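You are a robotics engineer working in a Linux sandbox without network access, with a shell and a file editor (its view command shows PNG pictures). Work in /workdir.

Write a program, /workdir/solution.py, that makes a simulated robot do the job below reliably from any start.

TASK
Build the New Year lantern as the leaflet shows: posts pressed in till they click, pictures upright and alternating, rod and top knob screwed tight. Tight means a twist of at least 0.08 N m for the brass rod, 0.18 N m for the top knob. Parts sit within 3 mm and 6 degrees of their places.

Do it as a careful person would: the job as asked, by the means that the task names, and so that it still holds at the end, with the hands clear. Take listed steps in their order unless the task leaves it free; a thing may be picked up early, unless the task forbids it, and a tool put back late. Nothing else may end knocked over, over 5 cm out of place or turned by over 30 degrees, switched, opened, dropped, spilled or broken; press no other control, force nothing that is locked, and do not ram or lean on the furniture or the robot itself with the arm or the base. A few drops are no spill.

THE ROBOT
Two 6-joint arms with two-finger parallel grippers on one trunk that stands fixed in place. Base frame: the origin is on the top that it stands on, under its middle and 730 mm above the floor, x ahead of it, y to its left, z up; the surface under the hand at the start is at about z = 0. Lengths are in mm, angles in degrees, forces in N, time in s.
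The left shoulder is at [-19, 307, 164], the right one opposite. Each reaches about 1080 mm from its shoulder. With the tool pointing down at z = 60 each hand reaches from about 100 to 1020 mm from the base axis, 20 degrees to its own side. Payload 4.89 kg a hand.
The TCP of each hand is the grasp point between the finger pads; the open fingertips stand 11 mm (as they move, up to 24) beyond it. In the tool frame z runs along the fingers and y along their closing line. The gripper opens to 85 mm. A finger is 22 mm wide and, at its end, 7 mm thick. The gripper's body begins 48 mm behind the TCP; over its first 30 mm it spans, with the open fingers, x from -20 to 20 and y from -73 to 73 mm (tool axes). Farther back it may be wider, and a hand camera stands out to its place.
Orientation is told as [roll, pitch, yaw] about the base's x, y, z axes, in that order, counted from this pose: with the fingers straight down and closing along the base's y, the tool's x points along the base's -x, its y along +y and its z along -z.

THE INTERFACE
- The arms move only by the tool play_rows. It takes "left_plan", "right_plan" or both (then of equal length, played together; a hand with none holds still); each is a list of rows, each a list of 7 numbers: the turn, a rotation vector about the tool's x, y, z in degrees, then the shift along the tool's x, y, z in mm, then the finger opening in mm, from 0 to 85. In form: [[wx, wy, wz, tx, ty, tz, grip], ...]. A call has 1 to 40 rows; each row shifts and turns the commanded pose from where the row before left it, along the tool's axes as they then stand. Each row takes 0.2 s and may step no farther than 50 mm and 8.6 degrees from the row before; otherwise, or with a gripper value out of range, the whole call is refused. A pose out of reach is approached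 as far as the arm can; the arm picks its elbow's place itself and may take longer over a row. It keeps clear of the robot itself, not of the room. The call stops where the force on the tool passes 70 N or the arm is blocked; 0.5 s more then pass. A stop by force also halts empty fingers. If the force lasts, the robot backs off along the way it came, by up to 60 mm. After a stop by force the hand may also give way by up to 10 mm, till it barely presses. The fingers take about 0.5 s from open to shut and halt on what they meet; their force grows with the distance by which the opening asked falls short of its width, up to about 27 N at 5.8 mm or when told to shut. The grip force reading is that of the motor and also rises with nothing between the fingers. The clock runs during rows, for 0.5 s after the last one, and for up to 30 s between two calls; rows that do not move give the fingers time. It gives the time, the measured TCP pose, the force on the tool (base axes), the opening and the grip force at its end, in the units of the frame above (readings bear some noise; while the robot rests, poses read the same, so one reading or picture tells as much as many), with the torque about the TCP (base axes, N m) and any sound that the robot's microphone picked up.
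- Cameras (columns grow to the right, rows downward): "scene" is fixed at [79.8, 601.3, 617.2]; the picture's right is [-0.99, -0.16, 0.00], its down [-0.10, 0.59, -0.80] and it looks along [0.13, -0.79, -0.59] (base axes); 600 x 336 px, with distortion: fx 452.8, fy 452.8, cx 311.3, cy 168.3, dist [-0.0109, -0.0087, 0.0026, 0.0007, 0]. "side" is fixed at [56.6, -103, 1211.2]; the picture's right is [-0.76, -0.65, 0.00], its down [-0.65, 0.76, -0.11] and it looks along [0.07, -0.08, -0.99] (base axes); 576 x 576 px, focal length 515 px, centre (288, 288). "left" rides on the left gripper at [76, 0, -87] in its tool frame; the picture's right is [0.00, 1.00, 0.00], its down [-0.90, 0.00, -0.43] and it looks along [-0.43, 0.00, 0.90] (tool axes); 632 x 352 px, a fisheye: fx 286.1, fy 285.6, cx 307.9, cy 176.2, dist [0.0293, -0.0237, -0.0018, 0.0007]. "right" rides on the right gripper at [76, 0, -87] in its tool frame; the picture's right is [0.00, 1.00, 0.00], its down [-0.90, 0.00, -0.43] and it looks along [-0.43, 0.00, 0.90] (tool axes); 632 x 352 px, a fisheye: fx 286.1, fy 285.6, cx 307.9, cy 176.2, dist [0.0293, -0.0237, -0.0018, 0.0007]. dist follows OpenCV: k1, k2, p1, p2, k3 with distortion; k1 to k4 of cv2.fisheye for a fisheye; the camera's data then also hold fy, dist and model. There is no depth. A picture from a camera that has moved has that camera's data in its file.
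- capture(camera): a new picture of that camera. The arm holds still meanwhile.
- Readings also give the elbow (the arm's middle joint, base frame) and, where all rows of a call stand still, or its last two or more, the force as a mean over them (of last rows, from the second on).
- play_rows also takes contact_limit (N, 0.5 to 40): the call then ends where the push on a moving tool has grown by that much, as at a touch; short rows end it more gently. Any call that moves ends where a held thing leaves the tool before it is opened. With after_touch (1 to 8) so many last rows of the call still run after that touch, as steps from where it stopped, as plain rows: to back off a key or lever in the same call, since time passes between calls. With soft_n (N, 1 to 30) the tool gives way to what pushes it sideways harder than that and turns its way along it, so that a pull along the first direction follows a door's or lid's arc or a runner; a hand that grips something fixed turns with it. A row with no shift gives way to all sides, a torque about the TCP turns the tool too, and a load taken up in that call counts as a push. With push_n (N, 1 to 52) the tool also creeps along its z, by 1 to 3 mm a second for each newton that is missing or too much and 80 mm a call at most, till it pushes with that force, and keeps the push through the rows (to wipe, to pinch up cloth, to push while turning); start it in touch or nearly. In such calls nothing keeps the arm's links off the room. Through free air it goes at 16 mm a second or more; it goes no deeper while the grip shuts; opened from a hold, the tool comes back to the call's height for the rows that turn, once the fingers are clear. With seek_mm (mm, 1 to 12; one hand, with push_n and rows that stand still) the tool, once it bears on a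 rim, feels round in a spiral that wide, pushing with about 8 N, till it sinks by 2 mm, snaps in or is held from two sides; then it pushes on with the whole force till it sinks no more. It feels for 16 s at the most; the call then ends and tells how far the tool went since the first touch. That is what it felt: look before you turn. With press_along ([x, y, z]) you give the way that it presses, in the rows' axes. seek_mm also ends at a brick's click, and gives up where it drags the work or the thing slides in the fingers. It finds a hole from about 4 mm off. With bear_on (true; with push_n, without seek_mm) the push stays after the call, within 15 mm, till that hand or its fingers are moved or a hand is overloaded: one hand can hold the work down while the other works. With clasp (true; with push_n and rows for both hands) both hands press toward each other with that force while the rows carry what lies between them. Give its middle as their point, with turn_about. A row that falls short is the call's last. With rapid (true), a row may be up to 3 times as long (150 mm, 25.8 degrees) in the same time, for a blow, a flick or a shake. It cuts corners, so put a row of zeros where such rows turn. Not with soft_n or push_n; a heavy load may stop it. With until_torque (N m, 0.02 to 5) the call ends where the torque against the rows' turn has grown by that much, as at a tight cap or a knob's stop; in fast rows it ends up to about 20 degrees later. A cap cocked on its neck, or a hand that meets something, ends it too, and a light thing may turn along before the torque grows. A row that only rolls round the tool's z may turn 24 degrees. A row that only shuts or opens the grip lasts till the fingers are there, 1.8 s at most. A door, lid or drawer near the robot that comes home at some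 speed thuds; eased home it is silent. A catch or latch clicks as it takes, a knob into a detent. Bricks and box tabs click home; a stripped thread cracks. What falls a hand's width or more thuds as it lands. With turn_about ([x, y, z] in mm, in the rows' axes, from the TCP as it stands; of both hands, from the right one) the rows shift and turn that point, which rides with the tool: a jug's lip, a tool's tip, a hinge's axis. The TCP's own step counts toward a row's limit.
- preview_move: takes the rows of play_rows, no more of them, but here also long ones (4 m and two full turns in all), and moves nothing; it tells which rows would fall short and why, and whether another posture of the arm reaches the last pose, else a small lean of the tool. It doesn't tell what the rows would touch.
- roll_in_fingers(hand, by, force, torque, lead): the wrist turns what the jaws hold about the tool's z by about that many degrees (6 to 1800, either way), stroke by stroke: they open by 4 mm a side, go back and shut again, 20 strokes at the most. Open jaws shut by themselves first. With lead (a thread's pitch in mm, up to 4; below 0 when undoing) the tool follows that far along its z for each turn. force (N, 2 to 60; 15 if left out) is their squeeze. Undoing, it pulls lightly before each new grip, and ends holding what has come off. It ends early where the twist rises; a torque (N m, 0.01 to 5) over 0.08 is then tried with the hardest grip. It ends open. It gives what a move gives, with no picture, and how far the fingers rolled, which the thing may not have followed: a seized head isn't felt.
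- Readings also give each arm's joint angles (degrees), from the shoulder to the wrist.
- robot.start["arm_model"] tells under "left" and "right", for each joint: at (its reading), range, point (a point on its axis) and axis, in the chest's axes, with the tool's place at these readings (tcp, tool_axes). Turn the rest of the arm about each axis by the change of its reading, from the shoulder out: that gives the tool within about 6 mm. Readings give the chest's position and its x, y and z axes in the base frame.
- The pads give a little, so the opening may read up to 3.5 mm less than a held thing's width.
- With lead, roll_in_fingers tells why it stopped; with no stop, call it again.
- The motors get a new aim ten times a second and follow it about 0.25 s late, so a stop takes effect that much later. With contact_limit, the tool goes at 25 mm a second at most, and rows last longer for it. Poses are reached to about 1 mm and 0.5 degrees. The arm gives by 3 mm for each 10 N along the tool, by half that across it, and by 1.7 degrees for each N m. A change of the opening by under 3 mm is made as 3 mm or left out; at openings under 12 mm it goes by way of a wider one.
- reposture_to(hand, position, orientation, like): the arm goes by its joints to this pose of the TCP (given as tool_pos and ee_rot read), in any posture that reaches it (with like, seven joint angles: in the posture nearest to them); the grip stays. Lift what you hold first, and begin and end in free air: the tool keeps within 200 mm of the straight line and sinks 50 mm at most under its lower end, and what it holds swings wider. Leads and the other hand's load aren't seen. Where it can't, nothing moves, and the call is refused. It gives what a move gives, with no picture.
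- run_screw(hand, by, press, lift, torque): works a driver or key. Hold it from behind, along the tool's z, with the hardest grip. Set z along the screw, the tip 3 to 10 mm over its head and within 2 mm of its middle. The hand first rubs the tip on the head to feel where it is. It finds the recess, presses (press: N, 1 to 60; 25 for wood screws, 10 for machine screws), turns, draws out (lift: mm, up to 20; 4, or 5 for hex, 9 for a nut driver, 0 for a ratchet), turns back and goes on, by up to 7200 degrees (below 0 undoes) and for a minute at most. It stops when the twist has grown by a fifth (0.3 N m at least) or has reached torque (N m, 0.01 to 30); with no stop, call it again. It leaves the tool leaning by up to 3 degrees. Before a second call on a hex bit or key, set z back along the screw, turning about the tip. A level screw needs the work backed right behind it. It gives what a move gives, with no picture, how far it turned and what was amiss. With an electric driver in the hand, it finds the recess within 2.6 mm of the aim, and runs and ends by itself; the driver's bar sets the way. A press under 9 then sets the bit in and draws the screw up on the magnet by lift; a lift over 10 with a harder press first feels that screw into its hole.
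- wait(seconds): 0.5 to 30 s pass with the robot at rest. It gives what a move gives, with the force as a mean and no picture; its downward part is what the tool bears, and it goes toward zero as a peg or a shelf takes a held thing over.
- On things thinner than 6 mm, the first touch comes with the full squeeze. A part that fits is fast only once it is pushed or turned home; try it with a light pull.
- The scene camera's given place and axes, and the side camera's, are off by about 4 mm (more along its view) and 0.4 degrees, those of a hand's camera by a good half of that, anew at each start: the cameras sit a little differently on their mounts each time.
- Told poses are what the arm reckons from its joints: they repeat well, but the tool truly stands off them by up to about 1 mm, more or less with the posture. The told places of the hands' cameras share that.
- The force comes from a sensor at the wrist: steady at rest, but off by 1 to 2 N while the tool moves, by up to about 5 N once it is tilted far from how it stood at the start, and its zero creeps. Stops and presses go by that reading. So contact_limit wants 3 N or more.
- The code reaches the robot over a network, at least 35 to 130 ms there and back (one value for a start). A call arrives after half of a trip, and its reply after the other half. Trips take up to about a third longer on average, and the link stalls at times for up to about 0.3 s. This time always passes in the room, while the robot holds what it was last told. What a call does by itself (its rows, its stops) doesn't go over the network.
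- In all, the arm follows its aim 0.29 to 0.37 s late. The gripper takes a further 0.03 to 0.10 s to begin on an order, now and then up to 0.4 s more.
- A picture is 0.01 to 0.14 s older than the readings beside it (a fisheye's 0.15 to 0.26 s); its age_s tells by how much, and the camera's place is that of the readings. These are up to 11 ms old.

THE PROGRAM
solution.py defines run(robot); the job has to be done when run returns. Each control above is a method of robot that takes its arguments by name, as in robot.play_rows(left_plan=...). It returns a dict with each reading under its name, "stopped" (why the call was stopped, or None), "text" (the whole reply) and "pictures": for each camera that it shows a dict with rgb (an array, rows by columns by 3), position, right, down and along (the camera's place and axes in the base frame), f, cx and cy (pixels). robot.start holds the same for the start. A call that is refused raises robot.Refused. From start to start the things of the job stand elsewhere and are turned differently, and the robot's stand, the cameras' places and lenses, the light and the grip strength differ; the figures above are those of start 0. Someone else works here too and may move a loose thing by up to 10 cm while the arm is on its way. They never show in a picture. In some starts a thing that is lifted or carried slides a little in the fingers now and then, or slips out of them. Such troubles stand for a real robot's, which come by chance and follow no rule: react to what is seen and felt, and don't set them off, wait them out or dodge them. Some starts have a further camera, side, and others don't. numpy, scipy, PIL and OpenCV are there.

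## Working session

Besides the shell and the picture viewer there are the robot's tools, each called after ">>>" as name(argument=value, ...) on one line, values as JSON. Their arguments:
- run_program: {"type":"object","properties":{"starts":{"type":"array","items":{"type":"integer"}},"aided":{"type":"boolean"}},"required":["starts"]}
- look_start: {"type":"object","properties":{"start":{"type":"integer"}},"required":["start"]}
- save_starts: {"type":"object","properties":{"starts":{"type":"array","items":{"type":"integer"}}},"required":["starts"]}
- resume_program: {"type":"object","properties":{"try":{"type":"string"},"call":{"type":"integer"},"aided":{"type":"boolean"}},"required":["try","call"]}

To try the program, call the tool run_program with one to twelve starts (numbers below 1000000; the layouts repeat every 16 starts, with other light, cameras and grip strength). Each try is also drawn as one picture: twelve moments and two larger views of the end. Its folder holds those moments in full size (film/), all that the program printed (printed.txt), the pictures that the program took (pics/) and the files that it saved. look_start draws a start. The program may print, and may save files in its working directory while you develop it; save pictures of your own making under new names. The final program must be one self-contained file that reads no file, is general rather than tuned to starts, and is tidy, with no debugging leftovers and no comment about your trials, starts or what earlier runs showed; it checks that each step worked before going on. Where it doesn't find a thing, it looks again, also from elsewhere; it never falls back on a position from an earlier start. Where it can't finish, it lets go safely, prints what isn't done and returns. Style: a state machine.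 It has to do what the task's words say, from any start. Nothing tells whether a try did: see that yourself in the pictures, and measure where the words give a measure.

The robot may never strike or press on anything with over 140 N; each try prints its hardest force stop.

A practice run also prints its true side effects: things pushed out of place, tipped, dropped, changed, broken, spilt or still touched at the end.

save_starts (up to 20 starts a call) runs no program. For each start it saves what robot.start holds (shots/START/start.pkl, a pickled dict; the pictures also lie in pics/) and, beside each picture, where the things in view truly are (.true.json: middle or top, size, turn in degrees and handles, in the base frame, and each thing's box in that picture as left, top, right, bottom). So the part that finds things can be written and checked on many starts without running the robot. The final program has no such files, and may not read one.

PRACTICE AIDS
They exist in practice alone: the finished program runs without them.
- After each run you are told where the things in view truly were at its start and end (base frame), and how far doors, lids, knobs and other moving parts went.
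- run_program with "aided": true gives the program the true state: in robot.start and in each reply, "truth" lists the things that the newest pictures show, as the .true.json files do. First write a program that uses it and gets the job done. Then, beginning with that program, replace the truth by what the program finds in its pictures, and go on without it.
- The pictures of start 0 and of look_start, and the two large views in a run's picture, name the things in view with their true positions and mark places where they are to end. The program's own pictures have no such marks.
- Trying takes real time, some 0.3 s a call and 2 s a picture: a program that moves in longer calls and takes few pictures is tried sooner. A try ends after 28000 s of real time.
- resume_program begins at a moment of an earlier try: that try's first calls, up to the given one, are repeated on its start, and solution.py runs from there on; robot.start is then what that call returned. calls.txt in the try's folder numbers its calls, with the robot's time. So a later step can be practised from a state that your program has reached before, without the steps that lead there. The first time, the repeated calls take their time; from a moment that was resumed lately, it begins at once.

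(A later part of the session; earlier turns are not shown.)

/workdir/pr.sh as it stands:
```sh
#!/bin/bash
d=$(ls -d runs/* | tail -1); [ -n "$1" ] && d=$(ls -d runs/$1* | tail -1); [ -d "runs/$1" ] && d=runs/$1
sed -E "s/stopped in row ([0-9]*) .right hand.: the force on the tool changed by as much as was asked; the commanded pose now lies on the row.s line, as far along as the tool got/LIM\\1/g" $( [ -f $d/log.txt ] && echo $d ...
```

```bash
cd /workdir; cat src/k_job.py
```

```text
# ---------------------------------------------------------------- the job

class Step(collections.namedtuple("Step", "kind seats entry gates arrival short torque proud", defaults=(0, 0, 3.5))):
    """Where a part goes. Seats and heights are in the frame of what takes it.

    The part is carried to the height arrival, first meets what takes it at entry and passes tight openings at the
    gates. The fingers stop short of the seat by so much, and a screwed part is then tightened to the torque.
    It counts as seated where it seems to stand less than proud above its seat.
    """

    def above(self, height):
        """A height, counted from where the fingers stop."""
        return np.subtract(height, self.seats[0].p[2] + self.short)

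    @property
    def column(self):
        """How far the hand comes straight down, and whether it must stand upright."""
        return self.above(self.arrival), self.torque > 0


def on_axis(z):
    return [flat((0, 0), 0, z)]


def pane_step(kind, sides):
    return Step(kind, [side_place(k, BASE_TOP - 12) for k in sides], ROOF_SEAT, (ROOF_SEAT, BASE_TOP), 170, 8.7, 0, 7)


ROD_TOP, ROOF_SEAT = BASE_TOP + 175, CROWN_SEAT + 10
OVER_ROD = ROD_TOP + 30
POST_SEATS = [flat(POST_CIRCLE * heading(60 * k), 0, BASE_TOP - 10) for k in range(6)]
STEPS = [Step(ROD, on_axis(BASE_TOP), 37, (), 70, 8.3, 0.11),
         Step(RING, on_axis(BASE_TOP), ROD_TOP, (ROD_TOP, ROD_TOP - 20), OVER_ROD, proud=4),
         Step(TUBE, on_axis(BASE_TOP + 10), ROD_TOP, (BASE_TOP + 20,), OVER_ROD, proud=7),
         *6 * [Step(POST, POST_SEATS, BASE_TOP, (BASE_TOP,), 160, 2, proud=6)],
         Step(CROWN, on_axis(CROWN_SEAT), 132, (132, 128), OVER_ROD),
         *3 * [pane_step(BLOSSOM, (0, 2, 4))],
         *3 * [pane_step(BAMBOO, (1, 3, 5))],
         Step(ROOF, on_axis(ROOF_SEAT), ROD_TOP, (ROD_TOP - 35, ROD_TOP - 55, 140), OVER_ROD),
         Step(JADE, on_axis(ROOF_SEAT + 56), ROD_TOP, (ROD_TOP,), OVER_ROD),
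         Step(KNOB, on_axis(ROOF_SEAT + 66), ROD_TOP, (), OVER_ROD, 7.4, 0.23)]
SHELVINGS = [*[Step(kind, [slot], 30, (30,), 150, proud=25) for kind in PANES for slot in RACK_SLOTS],
             *[Step(POST, [hole], 20, (20,), 150, proud=25) for hole in POST_HOLES],
             Step(ROD, [ROD_HOLE], 20, (20,), 60, proud=25)]
LEAST_SCORE = {ROOF: 0.42, CROWN: 0.5, BASE: 0.45, RACK: 0.24, STAND: 0.25, TUBE: 0.35, RING: 0.3, JADE: 0.2,
               KNOB: 0.38}
PATIENCE = 12
AT_HOME = vec(40, 23)

# A part's trip by a move to a place, and the state that follows it.
Errand = collections.namedtuple("Errand", "part step move place then")


def on_table(kind, pose):
    level = pose.p[2]
    return Step(kind, [pose], level + 20, (level + 12,), level + 35)


class Job:
    """The state machine: each state does one piece of work and gives the next state.

    After a trouble the work goes on from the stage that it was in.
    """

    def __init__(self, robot):
        self.world = World()
        self.arm = Arm(robot, self.world)
        self.eye = Eye(self.arm, self.world)
        self.planner = Planner(self.arm, self.world)
        self.hand = Hand(self.arm, self.eye, self.planner)
        self.loose = {kind: Thing(kind) for kind in LEAST_SCORE}
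        self.base, self.rack, self.stand = (self.loose[kind] for kind in (BASE, RACK, STAND))
        self.world.things = [*self.loose.values(), Thing(ROD, self.stand, ROD_HOLE),
                             *[Thing(POST, self.stand, hole) for hole in POST_HOLES],
                             *[Thing(PANES[k // 3], self.rack, slot) for k, slot in enumerate(RACK_SLOTS)]]
        self.views, self.surveyed, self.table_edge = [], NO_SOLIDS, TABLE_LOW[1]
        self.homes, self.tracks = {}, NO_SOLIDS
        self.stage, self.troubles, self.missing = self.wake, 0, None
        self.errand = self.origin = self.unpressed = None

    def work(self):
        state = self.stage
        while state:
            note("state", self, state)
            self.world.haunts.clear()
            try:
                state = state()
            except Exception as trouble:
                print(f"Trouble: {trouble}.")
                note("trouble", trouble)
                self.troubles, self.missing = self.troubles + 1, getattr(trouble, "thing", None)
                state = self.recover
        self.report()

    def report(self):
        undone = [f"the {step.kind.name} is not in place" for step in STEPS[self.built:]]
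        undone += ["a post has not clicked"] * bool(self.unpressed)
        undone += [f"the {holder.kind.name} is not back in its place" for holder in self.astray()]
        print(f"Not done: {'; '.join(dict.fromkeys(undone))}." if undone else "The lantern is built.")

    # ---- finding the things

    def wake(self):
        """Raises both arms without swinging them, the left one looking about on its way out of the work."""
        arm = self.arm
        swing, roll = arm.joints[[0, 6]]
        if arm.joints[1] < -60:
            for lift, bend in ((-55, 25), (-30, 15), (0, 20)):
                arm.reposture("right", vec(swing, lift, 0, bend, lift + bend, 90, roll))
            arm.reposture("right", vec(40, 0, 0, 20, 20, 90, 40))
        else:
            arm.shift(max(0, 400 - arm.tool.p[2]) * UP)
        swing, roll = vec(arm.reply["left_joint angles"])[[0, 6]]
        for posture in ((0, 0, 70, 70, 90, roll), (0, 0, 70, 60, 100, 10), (-10, 0, 50, 15, 95, 10)):
            arm.reposture("left", vec(swing, posture))
            self.views.append(self.eye.snap("left"))
        arm.reposture("left", vec(swing, -20, 0, 40, 20, 90, 10))
        self.world.fixed = np.vstack([MAST, left_arm_balls(vec(arm.reply["left_joint angles"]))])
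        return self.survey

    def survey(self):
        """Looks over the table; the shoulder only swings once the tall things near it are known."""
        self.stage = self.survey
        seen, near = np.zeros(len(TABLE_SPOTS)), 1 + 2 * (np.linalg.norm(TABLE_SPOTS - ARM_BASE, axis=1) < 380)
        for _ in range(3):
            self.views += self.eye.look_round(4, seen, self.arm.joints[:1], near)
            self.take_stock()
            if self.rack.pose and self.stand.pose:
                self.views += self.eye.look_round(5, seen, None, near)
                self.take_stock()
                break
        if not (self.rack.pose and self.stand.pose):
            raise Trouble("the rack and the stand were not both found")
        return self.clear_rack

    def take_stock(self):
        """Finds every loose thing in the views, and what else stands on the table."""
        evidence, taken = Evidence(self.views), NO_SOLIDS
        for thing in self.loose.values():
            thing.put(None)
        for kind, thing in self.loose.items():
            riders = [(rider.kind, rider.seat) for rider in self.world.group(thing)[1:]]
            yaws = range(0, 360, 12) if riders else range(0, 60, 10) if kind.fold else (0,)
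            pose, score = evidence.best(riders or [(kind, Pose())], yaws, taken)
            note("stock", thing, pose, score)
            if score > LEAST_SCORE[kind]:
                thing.put(pose)
                taken = np.vstack([taken, thing.solids()])
        for thing in self.loose.values():
            if thing.pose and thing.kind.fold:
                self.eye.settle_on(self.views, thing)
        self.find_clutter(self.world.known())

    def find_clutter(self, surveyed):
        """Takes all that the first views show on the table, besides these solids, as being in the way."""
        self.surveyed = surveyed
        self.world.clutter, self.table_edge = clutter_seen(self.views, surveyed)

    # ---- choosing errands

    def goals(self, part, step, holder):
        """The poses at which the fingers may leave the part: those of the step's seats that no like part takes."""
        seats = [holder.pose @ seat if holder else seat for seat in step.seats]
        taken = [thing.pose(part.kind.middle) for thing in self.world.things
                 if thing.pose and thing is not part and thing.kind.blocks is part.kind.blocks]
        return [seat @ turned + step.short * UP for seat in seats for turned in symmetries(part.kind)
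                if all(norm(seat(part.kind.middle) - middle) > 20 for middle in taken)]

    def moves(self, part, step, holder):
        return self.planner.moves(part, self.goals(part, step, holder), *step.column)

    def plan(self, part, step, holder, moves=None):
        """The errand that does the step with this part, or None."""
        move = self.planner.passable(part, moves or self.moves(part, step, holder), step.column[0])
        if move is None:
            return None
        place = Thing(part.kind)
        place.put(move.goal, holder)
        return Errand(part, step, move, place, self.stage)

    def free_spots(self, thing, radius, keep_out=NO_SOLIDS):
        """The thing's own place and others, as far as they are clear out to the radius, and the room beyond that."""
        spots = np.array([(x, y, 0) for x in range(0, 720, 12) for y in range(-1140, 400, 12)], float)
        spots = np.vstack([thing.pose.p * (1, 1, 0), spots])
        others = np.vstack([self.world.solids(self.world.group(thing)), solid((0, 0), 0, 70), solid(ARM_BASE, 0, 100),
                            self.tracks, keep_out])
        gaps = np.minimum(footprint_gaps(spots, others), spots[:, 1] - self.table_edge - 30) - radius
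        return spots[gaps > 0], gaps[gaps > 0]

    def shelvings(self, kind):
        return [(step, self.rack if kind in PANES else self.stand) for step in SHELVINGS if step.kind is kind]

    def resting_steps(self, thing, keep_out):
        """Steps that put a thing aside, each with what then holds it: its holder, upright on the table, or lying."""
        kind, pose = thing.kind, thing.pose
        yield from ((step, shelf) for step, shelf in self.shelvings(kind) if thing.holder is not shelf)
        rests = [(Pose(), kind.radius, (pose.yaw,))] * (kind not in PANES)
        rests += [(kind.lying, kind.height / 2, range(0, 360, 30))] * bool(kind.lying and pose.tilt > 15)
        for rest, radius, yaws in rests:
            spots, gaps = self.free_spots(thing, radius + 14, keep_out)
            away, out = np.linalg.norm(spots - pose.p, axis=1), np.linalg.norm((spots - ARM_BASE)[:, :2], axis=1)
            cost = 0.2 * away + 1000 * (away < 30) + 2 * np.maximum(0, 350 - out) + np.maximum(0, out - 620)
            cost -= np.minimum(gaps, 56)
            for _ in range(min(8, len(cost))):
                spot = spots[cost.argmin()]
                cost[np.linalg.norm(spots - spot, axis=1) < 60] += 1000
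                yield from ((on_table(kind, flat(spot, yaw) @ rest), None) for yaw in yaws)

    def parking(self, thing, keep_out=NO_SOLIDS, suits=lambda: True):
        """An errand that puts a thing aside where it suits, or lays it where it can be stood up from; or None."""
        start, held = (thing.holder, thing.seat), self.arm.held
        if thing is not held and not self.planner.takings(thing):
            return None
        standing = []
        for step, holder in list(self.resting_steps(thing, keep_out)):
            goals, stands, self.arm.held = self.goals(thing, step, holder), step.seats[0].tilt < 15, None
            thing.put(goals[0] if goals else thing.pose, holder)
            suited = goals and (suits() or not stands and any(self.plan(thing, *way) for way in standing[:4]))
            (thing.holder, thing.seat), self.arm.held = start, held
            standing += [(step, holder)] * bool(suited and stands)
            errand = suited and self.plan(thing, step, holder)
            if errand:
                return errand
        return None

    def detour(self, errand):
        """Sets out on an errand that only prepares the work; those count against the patience."""
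        self.troubles, self.errand = self.troubles + 1, errand
        return self.fetch if self.troubles <= PATIENCE else self.recover

    # ---- making room

    def movables(self):
        """The lantern's own parts that rest on the table, the base among them."""
        return [thing for thing in self.world.things
                if thing.pose and not thing.holder and thing not in (self.rack, self.stand)]

    def shoulder_gap(self, holder, pose):
        """The room between the swinging shoulder and what the holder holds, were it at this pose."""
        riders = self.world.group(holder)[1:]
        edges = [rider.seat((x * rider.kind.radius, 0, 0)) for rider in riders for x in (-1, 0, 1)]
        away = np.linalg.norm((pose(np.reshape(edges, (-1, 3))) - ARM_BASE)[:, :2], axis=1)
        return away.min(initial=1e3) - SHOULDER_SWEEP

    def plan_tow(self, holder, lack, ignore=()):
        panes = self.world.group(holder)[1:] if holder is self.rack else []
        return self.planner.tow(holder, panes or [holder], lack, self.table_edge, ignore)

    def make_room(self, holder, suits=lambda pose: True):
        """Slides a holder out of the shoulder's sweep to a pose that suits, or sets out to move a part that hinders
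        that. Gives the next state, or None where neither can be done."""
        riders = self.world.group(holder)[1:]

        def lack(pose):
            off_mast = min(norm((pose @ rider.seat).p[:2]) for rider in riders)
            return max(0, 150 - off_mast, 12 - self.shoulder_gap(holder, pose)) or float(not suits(pose))

        tow = self.plan_tow(holder, lack)
        if tow:
            self.troubles += 1
            self.homes.setdefault(holder, holder.pose)
            self.tracks = np.vstack([self.tracks, *map(holder.solids, [holder.pose] + tow.path)])
            self.hand.tow(holder, tow)
            return self.stage if self.troubles <= PATIENCE else self.recover
        near = [thing for thing in self.movables() if len(self.world.group(thing)) == 1]
        for thing in sorted(near, key=lambda thing: norm(thing.pose.p - holder.pose.p))[:4]:
            tow = self.plan_tow(holder, lack, [thing])
            errand = tow and self.parking(thing, np.vstack([holder.solids(pose) for pose in tow.path]))
            if errand:
                return self.detour(errand)
        return None

    def clear_rack(self):
        self.stage = self.clear_rack
        return self.shoulder_gap(self.rack, self.rack.pose) < 5 and self.make_room(self.rack) or self.calibrate

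    def calibrate(self):
        """Calibrates the camera on the base where it stands, unless that keeps going wrong."""
        self.stage = self.calibrate
        if not self.base.pose:
            raise Missing(self.base, "has not been seen")
        if self.troubles < PATIENCE / 2:
            self.eye.calibrate(self.base)
        self.troubles = 0
        return self.place_base

    def rehearse(self):
        """The least merit among the best moves of all the steps, were the lantern built where the base now stands."""
        kept, least = [(thing, thing.holder, thing.seat) for thing in self.world.things], 2.0
< truncated lines 292-315 >
... + 8) | (out > 800)] = math.inf
        best = (0.0, None)
        for _ in range(6 + 3 * self.troubles):
            if cost.min(initial=math.inf) == math.inf or best[0] > 0.7:
                break
            spot = spots[cost.argmin()]
            cost[np.linalg.norm(spots - spot, axis=1) < 40] = math.inf
            stays = norm(spot - start.p) < 1
            errand = None if stays else self.plan(base, on_table(BASE, flat(spot, start.yaw)), None)
            if stays or errand:
                base.put(start if stays else errand.place.pose)
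                best = max(best, (self.rehearse(), errand), key=lambda option: option[0])
                note("site", spot, best[0])
                base.put(start)
        if best[0] <= 0:
            raise Trouble("there is no place to build the lantern")
        self.errand = best[1] and best[1]._replace(then=self.measure_site)
        return self.fetch if self.errand else self.measure_site

    def measure_site(self):
        self.stage = self.measure_site
        if not self.eye.calibrate(self.base):
            raise Trouble("there is no room to look at the base")
        self.troubles = 0
        return self.next_step

    # ---- building

    @property
    def built(self):
        """How many steps are done."""
        return len(self.world.group(self.base)) - 1

    def parts_for(self, step):
        return [thing for thing in self.world.things if thing.kind is step.kind and thing.holder is not self.base]

    def choose(self, step, parts):
        """The one of the parts that is best taken next for the step, and its moves."""
        best = (parts[0], [])
        for part in sorted((part for part in parts if part.pose), key=lambda part: -norm(part.pose.p - ARM_BASE)):
            moves = self.moves(part, step, self.base)
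            if moves and (not best[1] or moves[0].merit > best[1][0].merit):
                best = (part, moves)
            if moves and moves[0].merit > 0.7:
                break
        return best

    def next_step(self):
        """Chooses how to do the next step: straight away, or by standing its part where it is better taken."""
        self.stage = self.next_step
        if self.unpressed:
            return self.press
        if self.built == len(STEPS):
            return self.tidy
        step = STEPS[self.built]
        parts = [part for part in self.parts_for(step) if part.pose]
        if not parts:
            raise Missing(self.parts_for(step)[0], "has not been seen")
        shelved = [part for part in parts if part.holder in (self.rack, self.stand)]
        strays = sorted((part for part in parts if part not in shelved), key=lambda part: part is not self.arm.held)
        for group in [[part] for part in strays] + [shelved] * bool(shelved):
            part, moves = self.choose(step, group)
            self.errand = moves and self.plan(part, step, self.base, moves)
            if not self.errand or self.errand.move.merit < 0.45:
                least = 0.3 + (self.errand.move.merit if self.errand else 0)
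                aside = self.parking(part, suits=lambda: any(move.merit > least
                                                             for move in self.moves(part, step, self.base)))
                if aside:
                    return self.detour(aside)
            if self.errand:
                return self.fetch
            if part is self.arm.held:
                raise Trouble(f"there is nowhere to put the {step.kind.name}")
        return self.unblock

    def unblock(self):
        """Slides a holder that keeps the hand from the next part, or pushes that part or its neighbour aside."""
        step = STEPS[self.built]
        for holder in (self.stand, self.rack):
            parts = [part for part in self.parts_for(step) if part.holder is holder]
            if parts or self.shoulder_gap(holder, holder.pose) < 5:
                state = self.make_room(holder, lambda at: not parts or self.planner.access(parts[0], holder, at) > 0.5)
                if state:
                    return state
        part = min((part for part in self.parts_for(step) if part.pose), key=lambda part: part.holder is not None)
        sure, part.just_found = part.just_found and part.holder is None, False
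        shove = sure and self.planner.shove(part, [thing for thing in self.movables() if thing is not part])
        if shove:
            self.hand.shove(shove)
            raise Missing(shove.thing, "had to be pushed aside")
        raise Missing(part, "cannot be taken as it seems to lie")

    def fetch(self):
        """Takes the errand's part; one that is already in its thread is only gripped."""
        part, step, move, place, _ = self.errand
        note("move", part, move)
        if part is self.arm.held:
            return self.bring
        self.origin, off = part.pose, part.pose.p - place.pose.p
        if step.torque and norm(off[:2]) < 4 and off[2] < -2:
            self.hand.approach(part, move.grip, move.way_in)
            self.hand.close_on(part, move.grip, move.way_in)
            return self.tighten
        self.hand.take(part, move.grip, move.way_in)
        return self.bring

    def over(self, height):
        """The tool pose that holds the errand's part over its place, at this height on what takes it."""
        return self.hand.tool_for(self.errand.place.pose) + self.errand.step.above(height) * UP

    def bring(self):
        """Carries the part to just over its place and measures both from there."""
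        arm, hand, eye, (part, step, _, place, _) = self.arm, self.hand, self.eye, self.errand
        if place.holder is self.base and part.kind.radius > 27 and self.troubles:
            for past_part in eye.look_about(place.pose.p, 300, [(0, 1, 0)]):
                eye.confirm(past_part, self.base, disc(12), range(-6, 7, 2))
        hand.go(self.over(step.arrival))
        if step.arrival > step.entry + HOVER + 12 and not arm.line(self.over(step.entry + HOVER), 5, contact_limit=5):
            raise Missing(place.holder)
        if part.kind is not BASE:
            view = eye.snap()
            hand.measure_held(view)
            if place.holder and part.kind is not ROOF:
                before = place.holder.pose
                eye.confirm(view, place.holder, disc(8), (-3, -1.5, 0, 1.5, 3))
                if part.kind in (RING, TUBE):  # they hide so much of the base that the view only shows it is there
                    self.base.put(before)
        unsure = step.torque or hand.doubt > 1 or self.troubles
        return self.gauge if unsure and place.holder and part.kind in GAUGE_ASIDE else self.fit

    def gauge(self):
        """Finds by touch how far the part hangs down, and measures it again."""
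        step, place = self.errand.step, self.errand.place
        self.hand.gauge(place.pose + step.above(BASE_TOP if step is STEPS[0] else step.entry) * UP)
        self.hand.measure_held(self.eye.snap(), gauged=True)
        return self.fit(gauged=True)

    def fit(self, gauged=False):
        """Lowers the part into its place and lets go of it, unless it is to be screwed."""
        arm, hand, (part, step, move, place, _) = self.arm, self.hand, self.errand
        gates, arm.snapped = step.above(step.gates), False
        arm.settle(self.over(step.entry + (5 if gauged else 11)), 0.4 if place.holder else 2)
        if place.holder is None:
            hand.lower(hand.tool_for(place.pose), gates, limit=5 if part.kind is BASE else 3.5, beyond=4)
        else:
            sure, beyond = gauged or part.kind not in GAUGE_ASIDE, 0 if part.kind in PANES and step.short else 2.5
            within = step.above(step.entry) / 2 if step.torque else 2.5
            tool = hand.feel_in(place.pose, gates, beyond, within, NUDGES * sure)
            if tool is None and sure:
                raise Trouble(f"the {part.kind.name} does not go in")
            if tool is None:
                arm.line(self.over(step.entry + HOVER), 8)
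                return self.gauge
            if step.torque:
                return self.tighten
            if part.kind is POST and place.holder is self.base:
                if not arm.snapped:
                    hand.lower(tool, (), limit=13, beyond=8)
                self.unpressed = None if arm.snapped else part
        hand.let_go(place.pose - step.short * UP if place.holder else part.kind.resting(place.pose), place.holder)
        arm.shift(BACK_OFF * move.way_out, 12)
        return self.press if self.unpressed else self.check

    def press(self):
        post = self.unpressed
        if not self.hand.press(post.pose((0, 0, POST.height + 2)), 48):
            raise Missing(post, "did not click")
        self.unpressed = None
        return self.check

    def tighten(self):
        part, step, move, place, _ = self.errand
        self.arm.held = None
        part.put(place.pose - step.short * UP)
        tight = self.hand.screw(step.torque)
        self.arm.set_fingers(move.grip.opening)
        self.arm.shift(BACK_OFF * move.way_out, 12)
        if not tight:
            raise Missing(part, "does not come tight")
        part.put(part.pose, self.base)
        return self.check

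    def sits(self, part, step, views):
        """Whether the views show the part as deep in its seat as it should be."""
        seat, heights = part.seat, np.linspace(-3 * UP, 16 * UP, 20)
        found = views and self.eye.measure(views, part, heights, slack=vec(0.5, 0.5, 3, 0.5, 0.5, 0))
        proud, part.seat = part.seat.p[2] - seat.p[2], seat
        note("check", part, found, proud)
        return found and proud < step.proud

    def check(self):
        """Looks whether the part is where it was left; where that seems not so, also from other sides."""
        eye, (part, step, _, place, then) = self.eye, self.errand
        view, turns = eye.snap(), range(-30, 30, 2) if step.torque else range(-8, 9, 2)
        if place.holder in (self.rack, self.stand):
            eye.measure([view], place.holder, disc(8, 1.2), turns)
            eye.confirm(view, part, slack=np.zeros(6))
        else:
            eye.confirm(view, place.holder or part, disc(8, 1.2), turns)
        if place.holder is self.base:
            sits = part.kind is POST or self.sits(part, step, [view])
            if not (sits or self.sits(part, step, eye.look_about(part.pose(2 * part.kind.middle), 230))):
                raise Missing(part, "does not seem to sit in its place")
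            self.troubles, self.planner.failed = 0, []
        return then

    # ---- after a trouble

    def recover(self):
        """Draws back; where the troubles do not end, gives up the stage for the tidying or the finish."""
        if self.troubles > PATIENCE:
            self.troubles, self.missing = 0, None
            self.stage = {self.tidy: self.finish, self.finish: None}.get(self.stage, self.tidy)
        if self.stage is None:
            return None
        self.hand.draw_back()
        return self.search if self.missing else self.resume

    def search(self):
        """Finds the missing thing anew; a part that turns out to sit in a seat counts as put there."""
        thing, errand, self.missing = self.missing, self.errand, None
        last, seatings, guesses = thing.pose, self.shelvings(thing.kind), [thing.pose]
        if errand and errand.part is thing:
            guesses += [self.origin, errand.place.pose - errand.step.short * UP]
            if errand.place.holder and (thing.holder is self.base or not errand.step.torque):
                seatings.append((errand.step, errand.place.holder))
        thing.put(last)
        self.unpressed = None if thing is self.unpressed else self.unpressed
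        if self.eye.search(thing, [pose for pose in guesses if last and pose and norm((pose.p - last.p)[:2]) < 40]):
            self.lodge(thing, seatings)
            if not last:
                self.find_clutter(np.vstack([self.surveyed, thing.solids()]))
            if thing is self.base and not self.built and self.stage in (self.measure_site, self.next_step):
                self.stage = self.place_base
        else:
            print(f"The {thing.kind.name} was not found.")
            thing.put(last if thing in (self.base, self.rack, self.stand) else None)
        return self.resume

    def lodge(self, part, seatings):
        for step, holder in seatings:
            for seat in (goal - step.short * UP for goal in self.goals(part, step, holder)):
                x, y, z = seat.inverse()(part.pose.p)
                twisted = seat.gap_to(part.pose)[1] if part.kind.fold else part.pose.tilt
                if abs(x) < (15 if holder is self.rack else 3) and abs(y) < 3 and -25 < z < step.proud and twisted < 5:
                    part.put(seat if holder is self.base else part.pose - z * UP, holder)
                    part.just_found = holder is not self.base
                    self.unpressed = part if part.kind is POST and holder is self.base else self.unpressed
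                    return

    def resume(self):
        """Goes on with the stage; first puts down what is held, unless the stage is to try again with it."""
        held = self.arm.held
        again = self.stage == self.next_step and self.errand and self.errand.place.holder is self.base
        if held is None or self.stage == self.finish or again and self.troubles % 3:
            return self.stage
        self.errand = self.parking(held)
        if not self.errand:
            raise Trouble(f"there is nowhere to put the {held.kind.name}")
        return self.fetch

    # ---- ending

    def homesick(self, holder, share, pose):
        """By how much a holder at this pose would be farther from its home than this share of what will do."""
        return np.maximum(0, pose.gap_to(self.homes[holder]) - share * AT_HOME) @ (1, 1.6)

    def astray(self):
        return [holder for holder in self.homes if self.homesick(holder, 1, holder.pose)]

    def tidy(self):
        """Slides the rack and the stand back to where they stood."""
        self.stage = self.tidy
        for holder, share in itertools.product(reversed(self.homes), (0.5, 0.85)):
            lack = functools.partial(self.homesick, holder, share)
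            tow = lack(holder.pose) > 6 and self.plan_tow(holder, lack)
            if tow:
                self.troubles += 1
                self.hand.tow(holder, tow)
                return self.tidy if self.troubles <= PATIENCE else self.finish
        return self.finish

    def finish(self):
        """Sets down what may still be held, and takes the hand well away from the lantern."""
        self.stage, arm = self.finish, self.arm
        if arm.held:
            self.hand.lower(arm.aim - arm.held.points[:, 2].min() * UP, limit=4)
            self.hand.let_go(arm.held.pose)
            arm.shift(BACK_OFF * UP, 12)
        if self.base.pose:
            self.eye.look_at(self.base.pose((0, 0, 100)), 400)
        return None


def run(robot):
    Job(robot).work()
```

```bash
cd /workdir; ./pr.sh 040_start120 200 | sed -n 330,400p; sed -n 288,318p src/k_job.py
```

```text
[389 1117s] Trouble: the bamboo pane does not seem to sit in its place
[389 1117s] recover cpu 108
[389 1117s] search cpu 108
[395 1128s]   cand bamboo pane 0.90 q 0.40 tone 0.55 at [ 157.7 -317.3   63. ] z [0. 0. 1.] err [  -1.3 -155.3   -6. ] yaw -50 tilt 0.0/2
[395 1128s]   cand bamboo pane 0.77 q 0.32 tone 0.65 at [ 145.3 -314.1   63. ] z [0. 0. 1.] err [ -13.7 -152.1   -6. ] yaw 11 tilt 0.0/2
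[395 1128s]   cand bamboo pane 0.53 q 0.59 tone 0.23 at [ 342.7 -353.3   74.9] z [0.1 0.1 1. ] err [-12.3   2.7 -12.1] yaw 1 tilt 5.6/2
[401 1141s]   cand bamboo pane 0.22 q 0.38 tone 0.37 at [ 130.2 -316.5  104. ] z [ 0.2 -0.5  0.9] err [ -28.8 -154.5   35. ] yaw 11 tilt 31.4/2
[401 1141s]   cand bamboo pane -0.02 q 0.08 tone 0.02 at [ 161.9 -313.8   63. ] z [0. 0. 1.] err [   2.9 -151.8   -6. ] yaw -42 tilt 0.0/2
[401 1141s]   cand bamboo pane -0.21 q 0.25 tone 0.05 at [ 133.7 -335.4   63. ] z [0. 0. 1.] err [ -25.3 -173.4   -6. ] yaw -34 tilt 0.0/2
[407 1154s]   cand bamboo pane 0.57 q 0.73 tone 0.32 at [ 349.2 -319.1   59. ] z [ 0.  -0.1  1. ] err [ -5.8  36.9 -28. ] yaw 37 tilt 3.4/2
[407 1154s]   cand bamboo pane 0.46 q 0.49 tone 0.43 at [ 358.2 -356.6   74.3] z [-0.  -0.1  1. ] err [  3.2  -0.6 -12.7] yaw 1 tilt 3.3/2
[407 1154s]   cand bamboo pane 0.46 q 0.49 tone 0.43 at [ 358.2 -356.6   74.3] z [-0.  -0.1  1. ] err [  3.2  -0.6 -12.7] yaw 1 tilt 3.3/2
[417 1170s]   cand bamboo pane 0.44 q 0.45 tone 0.37 at [  70.4 -331.5   28.8] z [ 0.5  0.9 -0. ] err [ -88.6 -169.5  -40.2] yaw -47 tilt 92.6/2
[417 1170s]   cand bamboo pane 0.21 q 0.48 tone 0.0 at [ 448.5 -274.9   62.8] z [-0.1  0.   1. ] err [ 40.5  -9.9 -14.2] yaw 86 tilt 3.1/0
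[417 1170s]   cand bamboo pane 0.19 q 0.60 tone 0.31 at [  76.5 -336.    32.5] z [-0.2 -1.   0.1] err [ -82.5 -174.   -36.5] yaw -45 tilt 85.1/2
[423 1186s]   cand bamboo pane -0.19 q 0.22 tone 0.06 at [  55.2 -331.    44.5] z [-1.   0.1 -0.2] err [-103.8 -169.   -24.5] yaw -7 tilt 99.2/2
[423 1186s]   cand bamboo pane -0.20 q 0.08 tone 0.02 at [  72.6 -350.1    2. ] z [-0.9  0.3  0. ] err [ -86.4 -188.1  -67. ] yaw -17 tilt 90.0/2
[423 1186s]   cand bamboo pane -0.23 q 0.06 tone 0.01 at [  69.1 -345.3    2. ] z [ 1.  -0.2  0. ] err [ -89.9 -183.3  -67. ] yaw -9 tilt 90.0/2
[429 1201s]   cand bamboo pane 0.94 q 0.89 tone 0.22 at [ 159.1 -161.4   69.1] z [ 0. -0.  1.] err [0.1 0.6 0.1] yaw 2 tilt 1.4/2
[429 1201s]   cand bamboo pane 0.75 q 0.63 tone 0.5 at [ 160.7 -161.5   63. ] z [0. 0. 1.] err [ 1.7  0.5 -6. ] yaw 5 tilt 0.0/2
[429 1201s]   cand bamboo pane 0.52 q 0.63 tone 0.52 at [ 157.2 -159.7   63. ] z [0. 0. 1.] err [-1.8  2.3 -6. ] yaw -1 tilt 0.0/2
[439 1227s]   cand bamboo pane 0.91 q 0.34 tone 0.81 at [  157.1 -1863.9    25.9] z [-0.8  0.6 -0. ] err [ -197.9 -1507.9   -61.1] yaw -83 tilt 91.9/2
[439 1227s]   cand bamboo pane 0.80 q 0.31 tone 0.87 at [   96.6 -1819.2    28.9] z [1. 0. 0.] err [ -258.4 -1463.2   -58.1] yaw -50 tilt 88.1/2
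[439 1227s]   cand bamboo pane 0.75 q 0.33 tone 0.78 at [  145.2 -1827.2    26.2] z [-1.   0.2  0.1] err [ -209.8 -1471.2   -60.8] yaw 30 tilt 84.6/2
[439 1227s] resume cpu 133
[439 1227s] next_step cpu 133
[439 1227s] fetch cpu 133
[439 1227s]   move bamboo pane [ 157.6 -161.     6.1] z [-0. -3. -9.] to [ 354.8 -356.2   22.4] z [-2.  3. -9.] merit 0.71 w 4
[441 1238s]   see bamboo pane ok q 0.94 tone 0.3 moved [-0.3 -0.1 -0.2] -0.1 err [-0.2  0.1 -0.1] yaw 2 tilt 1.6/2
[444 1246s]   grasp bamboo pane gap 4.0 F [-1.1 -0.5  1.4] off [0.  0.1 0.3]
[445 1250s] bring cpu 133
[448 1258s]   see bamboo pane ok q 0.99 tone 0.49 moved [-0.3  1.1  0. ] 0.0 err [-0.6  0.5 -0.4] yaw 0 tilt 0.9/1
[448 1258s]   see base ok q 0.78 tone None moved [-0.4  0.3  0. ] 0.1 err [-0.1  0.6 -0.5] yaw 0 tilt 0.0/0
[448 1258s] gauge cpu 134
[450 1262s]   stop: stopped in row 11 (right hand): LIM F [ 0.2 -0.8 -0.4] p [ 364.7 -354.8  258.8]
[450 1262s]   lower [-0.3 -0.2 -0.1] F [ 0.2 -0.8 -0.4]
[452 1264s]   see bamboo pane ok q 0.99 tone 0.48 moved [-0.2 -0.5  0. ] 0.2 err [ 0.6  0.6 -0.4] yaw 1 tilt 0.4/0
[454 1268s]   stop: stopped in row 8 (right hand): LIM F [ 0.6 -0.6  1. ] p [ 356.2 -359.   258.7]
[454 1268s]   lower [  0.    0.7 103.5] F [ 0.6 -0.6  1. ]
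[456 1272s]   stop: stopped in row 6 (right hand): LIM F [ 1.  -0.7  0. ] p [ 356.9 -360.7  258.9]
[456 1272s]   lower [ -0.1  -0.2 103.7] F [ 1.  -0.7  0. ]
[458 1274s]   stop: stopped in row 5 (right hand): LIM F [ 0.3 -0.7  0.5] p [ 356.8 -359.3  258.6]
[458 1274s]   lower [  0.1   0.1 103.4] F [ 0.3 -0.7  0.5]
[460 1277s]   stop: stopped in row 5 (right hand): LIM F [ 0.4  0.4 -0.1] p [ 356.1 -358.4  258.8]
[460 1277s]   lower [  0.2   0.2 103.6] F [ 0.4  0.4 -0.1]
[462 1280s]   stop: stopped in row 6 (right hand): LIM F [ 1.1 -0.6 -0.1] p [ 355.5 -359.1  258.6]
[462 1280s]   lower [  0.1  -0.3 103.4] F [ 1.1 -0.6 -0.1]
[464 1284s]   stop: stopped in row 6 (right hand): LIM F [ 1.  -0.5  0.2] p [ 355.5 -359.5  258.7]
[464 1284s]   lower [ -0.1   0.4 103.5] F [ 1.  -0.5  0.2]
[466 1286s]   stop: stopped in row 6 (right hand): LIM F [ 1.  -0.9  0.3] p [ 356.8 -361.   258.7]
[466 1286s]   lower [  0.4  -0.2 103.5] F [ 1.  -0.9  0.3]
[468 1289s]   stop: stopped in row 6 (right hand): LIM F [ 0.7 -0.5  0.6] p [ 357.5 -360.4  258.8]
[468 1289s]   lower [ -0.2  -0.  103.6] F [ 0.7 -0.5  0.6]
[470 1292s]   stop: stopped in row 5 (right hand): LIM F [ 0.4 -0.5  1.5] p [ 356.8 -357.8  258.8]
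[470 1292s]   lower [  0.3   0.4 103.6] F [ 0.4 -0.5  1.5]
[472 1295s]   stop: stopped in row 6 (right hand): LIM F [ 0.8 -0.7  0.3] p [ 354.5 -357.4  258.7]
[472 1295s]   lower [ -0.5   0.  103.5] F [ 0.8 -0.7  0.3]
[474 1298s]   stop: stopped in row 6 (right hand): LIM F [ 1.3 -0.8  0.8] p [ 354.9 -358.8  258.8]
[474 1298s]   lower [  0.3   0.1 103.6] F [ 1.3 -0.8  0.8]
[476 1301s]   stop: stopped in row 6 (right hand): LIM F [ 1.8 -0.3 -0.1] p [ 355.8 -360.8  258.8]
[476 1301s]   lower [  0.    0.4 103.6] F [ 1.8 -0.3 -0.1]
[478 1304s]   stop: stopped in row 5 (right hand): LIM F [ 0.9 -0.5  0.5] p [ 357.7 -362.4  259. ]
[478 1304s]   lower [  0.3  -0.5 103.8] F [ 0.9 -0.5  0.5]
[480 1307s]   stop: stopped in row 5 (right hand): LIM F [ 0.5 -1.6  0.5] p [ 357.6 -359.1  258.8]
[480 1307s]   lower [ -0.3  -0.2 103.6] F [ 0.5 -1.6  0.5]
[482 1310s]   stop: stopped in row 6 (right hand): LIM F [ 0.5 -0.9  0.4] p [ 356.1 -356.2  259.1]
[482 1310s]   lower [ -0.1   0.6 103.9] F [ 0.5 -0.9  0.4]
[484 1313s]   stop: stopped in row 5 (right hand): LIM F [ 1.  -0.7  0.8] p [ 355.  -356.1  258.9]
[484 1313s]   lower [  0.4   0.  103.7] F [ 1.  -0.7  0.8]
[486 1316s]   stop: stopped in row 6 (right hand): LIM F [ 1.4 -0.1  0.1] p [ 353.8 -356.9  259. ]
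[486 1316s]   lower [  0.1   0.2 103.8] F [ 1.4 -0.1  0.1]

    def rehearse(self):
        """The least merit among the best moves of all the steps, were the lantern built where the base now stands."""
        kept, least = [(thing, thing.holder, thing.seat) for thing in self.world.things], 2.0
        for step in STEPS:
            parts = self.parts_for(step)
            part, moves = self.choose(step, [part for part in parts if part.pose] or parts)
            if not (moves and moves[0].merit > 0.75) and part.pose:
                goals = self.goals(part, step, self.base)
                moves = self.planner.placings(part, goals, *step.column, upright_grips(step.kind))
                beside, alone = (self.planner.access(part, self.base, pose) for pose in (self.base.pose, None))
                least = min(least, 0.05 if beside < 0 <= alone else 2.0) if moves else -1.0
            if least < 0:
                break
            least = min([least] + [move.merit for move in moves[:1]])
            part.put(moves[0].goal - step.short * UP if moves else self.base.pose @ step.seats[0], self.base)
        for thing, holder, seat in kept:
            thing.holder, thing.seat = holder, seat
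        return least

    def place_base(self):
        """Chooses a pose for the base at which every step can be done, and sets out to take it there."""
        self.stage, base, start = self.place_base, self.base, self.base.pose
        spots, gaps = self.free_spots(base, BASE.radius + 4)
        away, out = np.linalg.norm(spots - start.p, axis=1), np.linalg.norm((spots - ARM_BASE)[:, :2], axis=1)
        cost = (0.1 * away - 45 * (away < 1) + 1.2 * np.maximum(0, 365 - out) + 0.15 * np.maximum(0, out - 520) -
                0.8 * np.minimum(gaps, 26) + np.maximum(0, 290 - np.linalg.norm(spots, axis=1)))
        cost[(out < SHOULDER_SWEEP + ROOF.radius + 8) | (out > 800)] = math.inf
        best = (0.0, None)
        for _ in range(6 + 3 * self.troubles):
            if cost.min(initial=math.inf) == math.inf or best[0] > 0.7:
```

```bash
cd /workdir; cat src/h_hand.py
```

```text
# ---------------------------------------------------------------- handling the parts

# A held part's place is less sure across the closing line than along it, so the nudges reach farther that way.
NUDGES = [reach * heading(40 * reach + 360 * k / count) * (1.8, 0.85, 0)
          for reach, count in ((0.7, 6), (1.4, 6), (2.2, 9), (3.1, 12)) for k in range(count)]
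SLIDES = np.linspace(0 * UP, -20 * UP, 21)
HOVER = 24.0
# A picture hardly shows how far these parts have slid down in the fingers; a touch this far from their place does.
GAUGE_ASIDE = {ROD: 22, POST: 12, BLOSSOM: 10, BAMBOO: 10, KNOB: 8.5}


class Hand:
    """Takes, fits, presses and screws the parts."""

    def __init__(self, arm, eye, planner):
        self.arm, self.eye, self.planner, self.world = arm, eye, planner, arm.world
        self.doubt = 1.0

    def go(self, tool):
        try:
            self.arm.travel(tool)
        except Trouble as trouble:
            self.planner.failed += [] if isinstance(trouble, Missing) else [tool]
            raise

    def approach(self, thing, grip, way_in):
        """Brings the open fingers near the thing and measures it from there; a pane is not looked at edge-on."""
        arm, eye, near = self.arm, self.eye, thing.pose @ grip.tool + BACK_OFF * way_in
        arm.opening = grip.opening
        if thing.kind in PANES and grip.width < 10:
            room, asides = arm.room(), [near + side * near.R[:, 1] + 10 * UP for side in (-62, 62, -40, 40, -25, 25)]
            near = next((tool for tool in asides if np.all(room(joints_for(tool)) > (10, 6, 4))), near)
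        self.go(near)
        view = eye.snap()
        if thing.holder is None:
            turns = range(-6, 7, 2) if (thing.kind.fold or thing.pose.tilt > 15) and not thing.just_found else (0,)
            eye.confirm(view, thing, disc(3 if thing.just_found else 16, 1.25), turns)
            return
        eye.confirm(view, thing.holder, disc(12, 1.5), (-4, -2, 0, 2, 4))
        play = thing.kind in PANES
        along_slot = np.outer(np.linspace(-12, 12, 25) * play, thing.pose.R[:, 0])
        eye.confirm(view, thing, along_slot, slack=vec(3, 0.4, 0, 0.5, 0.1, 0.3) * play)

    def close_on(self, thing, grip, way_in):
        """Closes the fingers on a thing that has just been measured."""
        arm, tool = self.arm, thing.pose @ grip.tool
        arm.ease(tool + (BACK_OFF - 8) * way_in)
        if not arm.line(tool, 5, contact_limit=5) and norm(arm.tool.p - tool.p) > 1.5:
            arm.shift(BACK_OFF / 2 * way_in, 10)
            self.planner.failed.append(tool + 5 * UP)
            raise Missing(thing, "cannot be reached as it seemed")
        arm.set_fingers(grip.width - 3.5 if thing.kind is TUBE else 0)
        note("grasp", thing, grip, arm)
        if not max(arm.opening + 0.6, 0.85 * grip.width - 2) < arm.gap < grip.width + 3:
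            arm.set_fingers(grip.opening)
            arm.shift(BACK_OFF * way_in, 15)
            raise Missing(thing, "is not between the fingers")

    def take(self, thing, grip, way_in):
        """Measures a thing, grips it and lifts it free."""
        arm = self.arm
        self.approach(thing, grip, way_in)
        lift, self.doubt = self.planner.lift(thing), 1.0 if thing.pose.tilt < 4 else 2.5
        self.close_on(thing, grip, way_in)
        meant, found = grip.tool.inverse(), arm.tool.inverse() @ thing.pose
        swivel = turn(rotvec_of(found.R @ meant.R.T) * (0, 1, 0))
        thing.put(arm.tool @ Pose((found.p[0], meant.p[1], found.p[2]), swivel @ meant.R), arm)
        arm.held, arm.grip = thing, grip
        arm.least_gap = max(arm.opening + 0.25 * (arm.gap - arm.opening), arm.gap - 3)
        lifted = arm.aim + lift * UP
        if not arm.line(lifted, 10):
            arm.line(lifted + 20 * UP, 10)

    def let_go(self, pose, holder=None):
        thing, self.arm.held = self.arm.held, None
        thing.put(pose, holder)
        self.arm.set_fingers(self.arm.grip.opening)

    def draw_back(self):
        """Lifts the hand, with what it holds, out of whatever it may be in, but no farther than to a touch."""
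        arm = self.arm
        arm.aim = arm.tool
        if not arm.held and arm.gap > arm.opening + 1:
            arm.set_fingers(arm.gap + 10)
        if arm.room()(arm.joints)[0] < 15:
            arm.shift((self.planner.lift(arm.held) if arm.held else 40) * UP, 5, contact_limit=8)

    def tow(self, holder, tow):
        """Slides a holder over the table."""
        arm = self.arm
        self.approach(tow.handle, tow.grip, tow.way_in)
        self.close_on(tow.handle, tow.grip, tow.way_in)
        hold = holder.pose.inverse() @ arm.tool
        tools = [holder.pose @ tow.path[0].inverse() @ pose @ hold for pose in tow.path]
        arm.play([a.towards(b, k / 4) for a, b in zip(tools, tools[1:]) for k in (1, 2, 3, 4)], contact_limit=10)
        pose = arm.tool @ hold.inverse()
        holder.put(flat(pose.p, pose.yaw))
        arm.set_fingers(tow.grip.opening)
        arm.shift(BACK_OFF * UP, 12)
        self.eye.confirm(self.eye.snap(), holder, disc(14, 1.5), range(-6, 7, 2))

    def shove(self, shove):
        """Pushes a thing over the table with the shut fingertips."""
        arm, thing = self.arm, shove.thing
        arm.opening = 0.0
        self.go(shove.tool + BACK_OFF * shove.way_in)
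        arm.ease(shove.tool)
        arm.line(shove.tool + shove.stroke, 5, contact_limit=6)
        thing.put(thing.pose + (arm.tool.p - shove.tool.p) * (1, 1, 0))
        arm.shift(BACK_OFF * shove.way_out, 12)

    def measure_held(self, view, gauged=False):
        """Finds how the held thing sits in the fingers: about as it was taken, unless it clearly looks slid."""
        thing, doubt = self.arm.held, self.doubt
        if gauged and thing.kind is POST:
            thing.put(onto_bands(view, thing.pose), self.arm)
        turns, twist = (np.arange(-15, 16, 1.5), 2) if thing.kind is ROOF else ((0,), 0.5 * bool(thing.kind.fold))
        seen = self.eye.sighting([view], [thing], disc(0), turns, doubt * vec(0.8, 0.8, 0.2, 0.3, 0.3, twist))
        if not gauged and (doubt > 1 or thing.kind not in GAUGE_ASIDE):
            slides = SLIDES if doubt == 1 else disc(20, 1.5)[:, :2] @ self.arm.tool.R[:, ::2].T
            slid = self.eye.sighting([view], [thing], slides, turns, doubt * vec(0.3, 0.3, 3, 0.2, 0.2, twist))
            seen = slid if slid.on_edges > seen.on_edges + 0.12 else seen
        note("measure", thing, seen.pose, seen.on_edges, seen.tone, [view], None, seen.good)
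        if seen.good:
            thing.put(seen.pose, self.arm)

    def gauge(self, pose):
        """Touches the held thing down on the surface beside this pose, which tells how far it hangs down."""
        arm, thing, tool = self.arm, self.arm.held, self.tool_for(pose)
        aside = GAUGE_ASIDE[thing.kind] * (pose if thing.kind in PANES else tool).R[:, 1] * (1, 1, 0)
        merit = self.planner.judge(arm.gap, [thing])
        tool = max(tool + aside, tool - aside, key=lambda beside: merit([beside]))
        arm.ease(tool + (arm.aim.p[2] - tool.p[2]) * UP)
        above = arm.aim
        self.lower(tool, limit=4, beyond=12)
        thing.put(thing.pose + (pose.p[2] - thing.pose.p[2]) * UP, arm)
        arm.line(above, 10)

    def tool_for(self, pose):
        """The tool pose that holds the held thing at this pose."""
        return pose @ self.arm.held.seat.inverse()

    def lower(self, tool, gates=(), limit=5.0, beyond=1.5):
        """Goes straight down to the tool pose, slowly past the gates; gives the height at which a touch stopped it."""
        heights, z = [], self.arm.aim.p[2] - tool.p[2]
        while z > -beyond:
            z = max(-beyond, z - np.clip(np.abs(z - vec(gates, 0)).min() - 4, 1.2, 4.8))
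            heights.append(z)
        self.arm.play([tool + z * UP for z in heights], contact_limit=limit)
        note("lower", self.arm, tool)
        return self.arm.tool.p[2] - tool.p[2]

    def feel_in(self, goal, gates, beyond, within, nudges):
        """Lowers the held thing to its goal, nudging it about where it catches. Gives the tool pose there, or None."""
        arm, caught = self.arm, math.inf
        tool = centre = self.tool_for(goal)
        frame = yawed(bearing(tool.R[:, 1]) - 90)
        while True:
            left = self.lower(tool, vec(gates, caught), beyond=beyond)
            if left < max(within, min(gates, default=0) - 3.5) or arm.snapped and arm.held.kind is POST:
                return tool
            if left < caught - 3:
                caught, centre, untried = left, tool, list(nudges)
            if not untried:
                return None
            tool = centre + frame @ untried.pop(0)
            arm.play([arm.aim + 3 * UP] + 2 * [tool + (caught + 3) * UP])

    def press(self, top, force):
        """Presses straight down on a point with the shut fingertips; tells whether it snapped."""
        arm = self.arm
        merit = self.planner.judge(0, ())
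        tools = [Pose(top + fingertip(0) * UP, tool_axes(yaw)) for yaw in range(0, 360, 15)]
        tool = max(tools, key=lambda at: merit([at + z * UP for z in (12, 30, 50)]) - at.gap_to(arm.tool)[1] / 400)
        arm.opening, arm.snapped = 0.0, False
        self.go(tool + 30 * UP)
        arm.ease(tool + 8 * UP)
        self.lower(tool, limit=6, beyond=12)
        for push in (force * 0.5, force * 0.75, force):
            if not arm.snapped:
                arm.play([arm.aim] * 8, push_n=push)
        arm.line(tool + 45 * UP, 15)
        return arm.snapped

    def screw(self, torque):
        """Turns what is between the fingers, and leaves them open; tells whether it came this tight."""
        arm = self.arm
        for _ in range(5):
            arm.reply = arm.robot.roll_in_fingers(hand="right", by=1080, force=15, torque=torque, lead=1.25)
            arm.aim, arm.opening = arm.tool, min(arm.gap, 85.0)
            note("screw", arm)
            why = arm.reply["stopped"] or ""
            if "torque asked for" in why or "nothing" in why:
                return "torque asked for" in why
        return False
```

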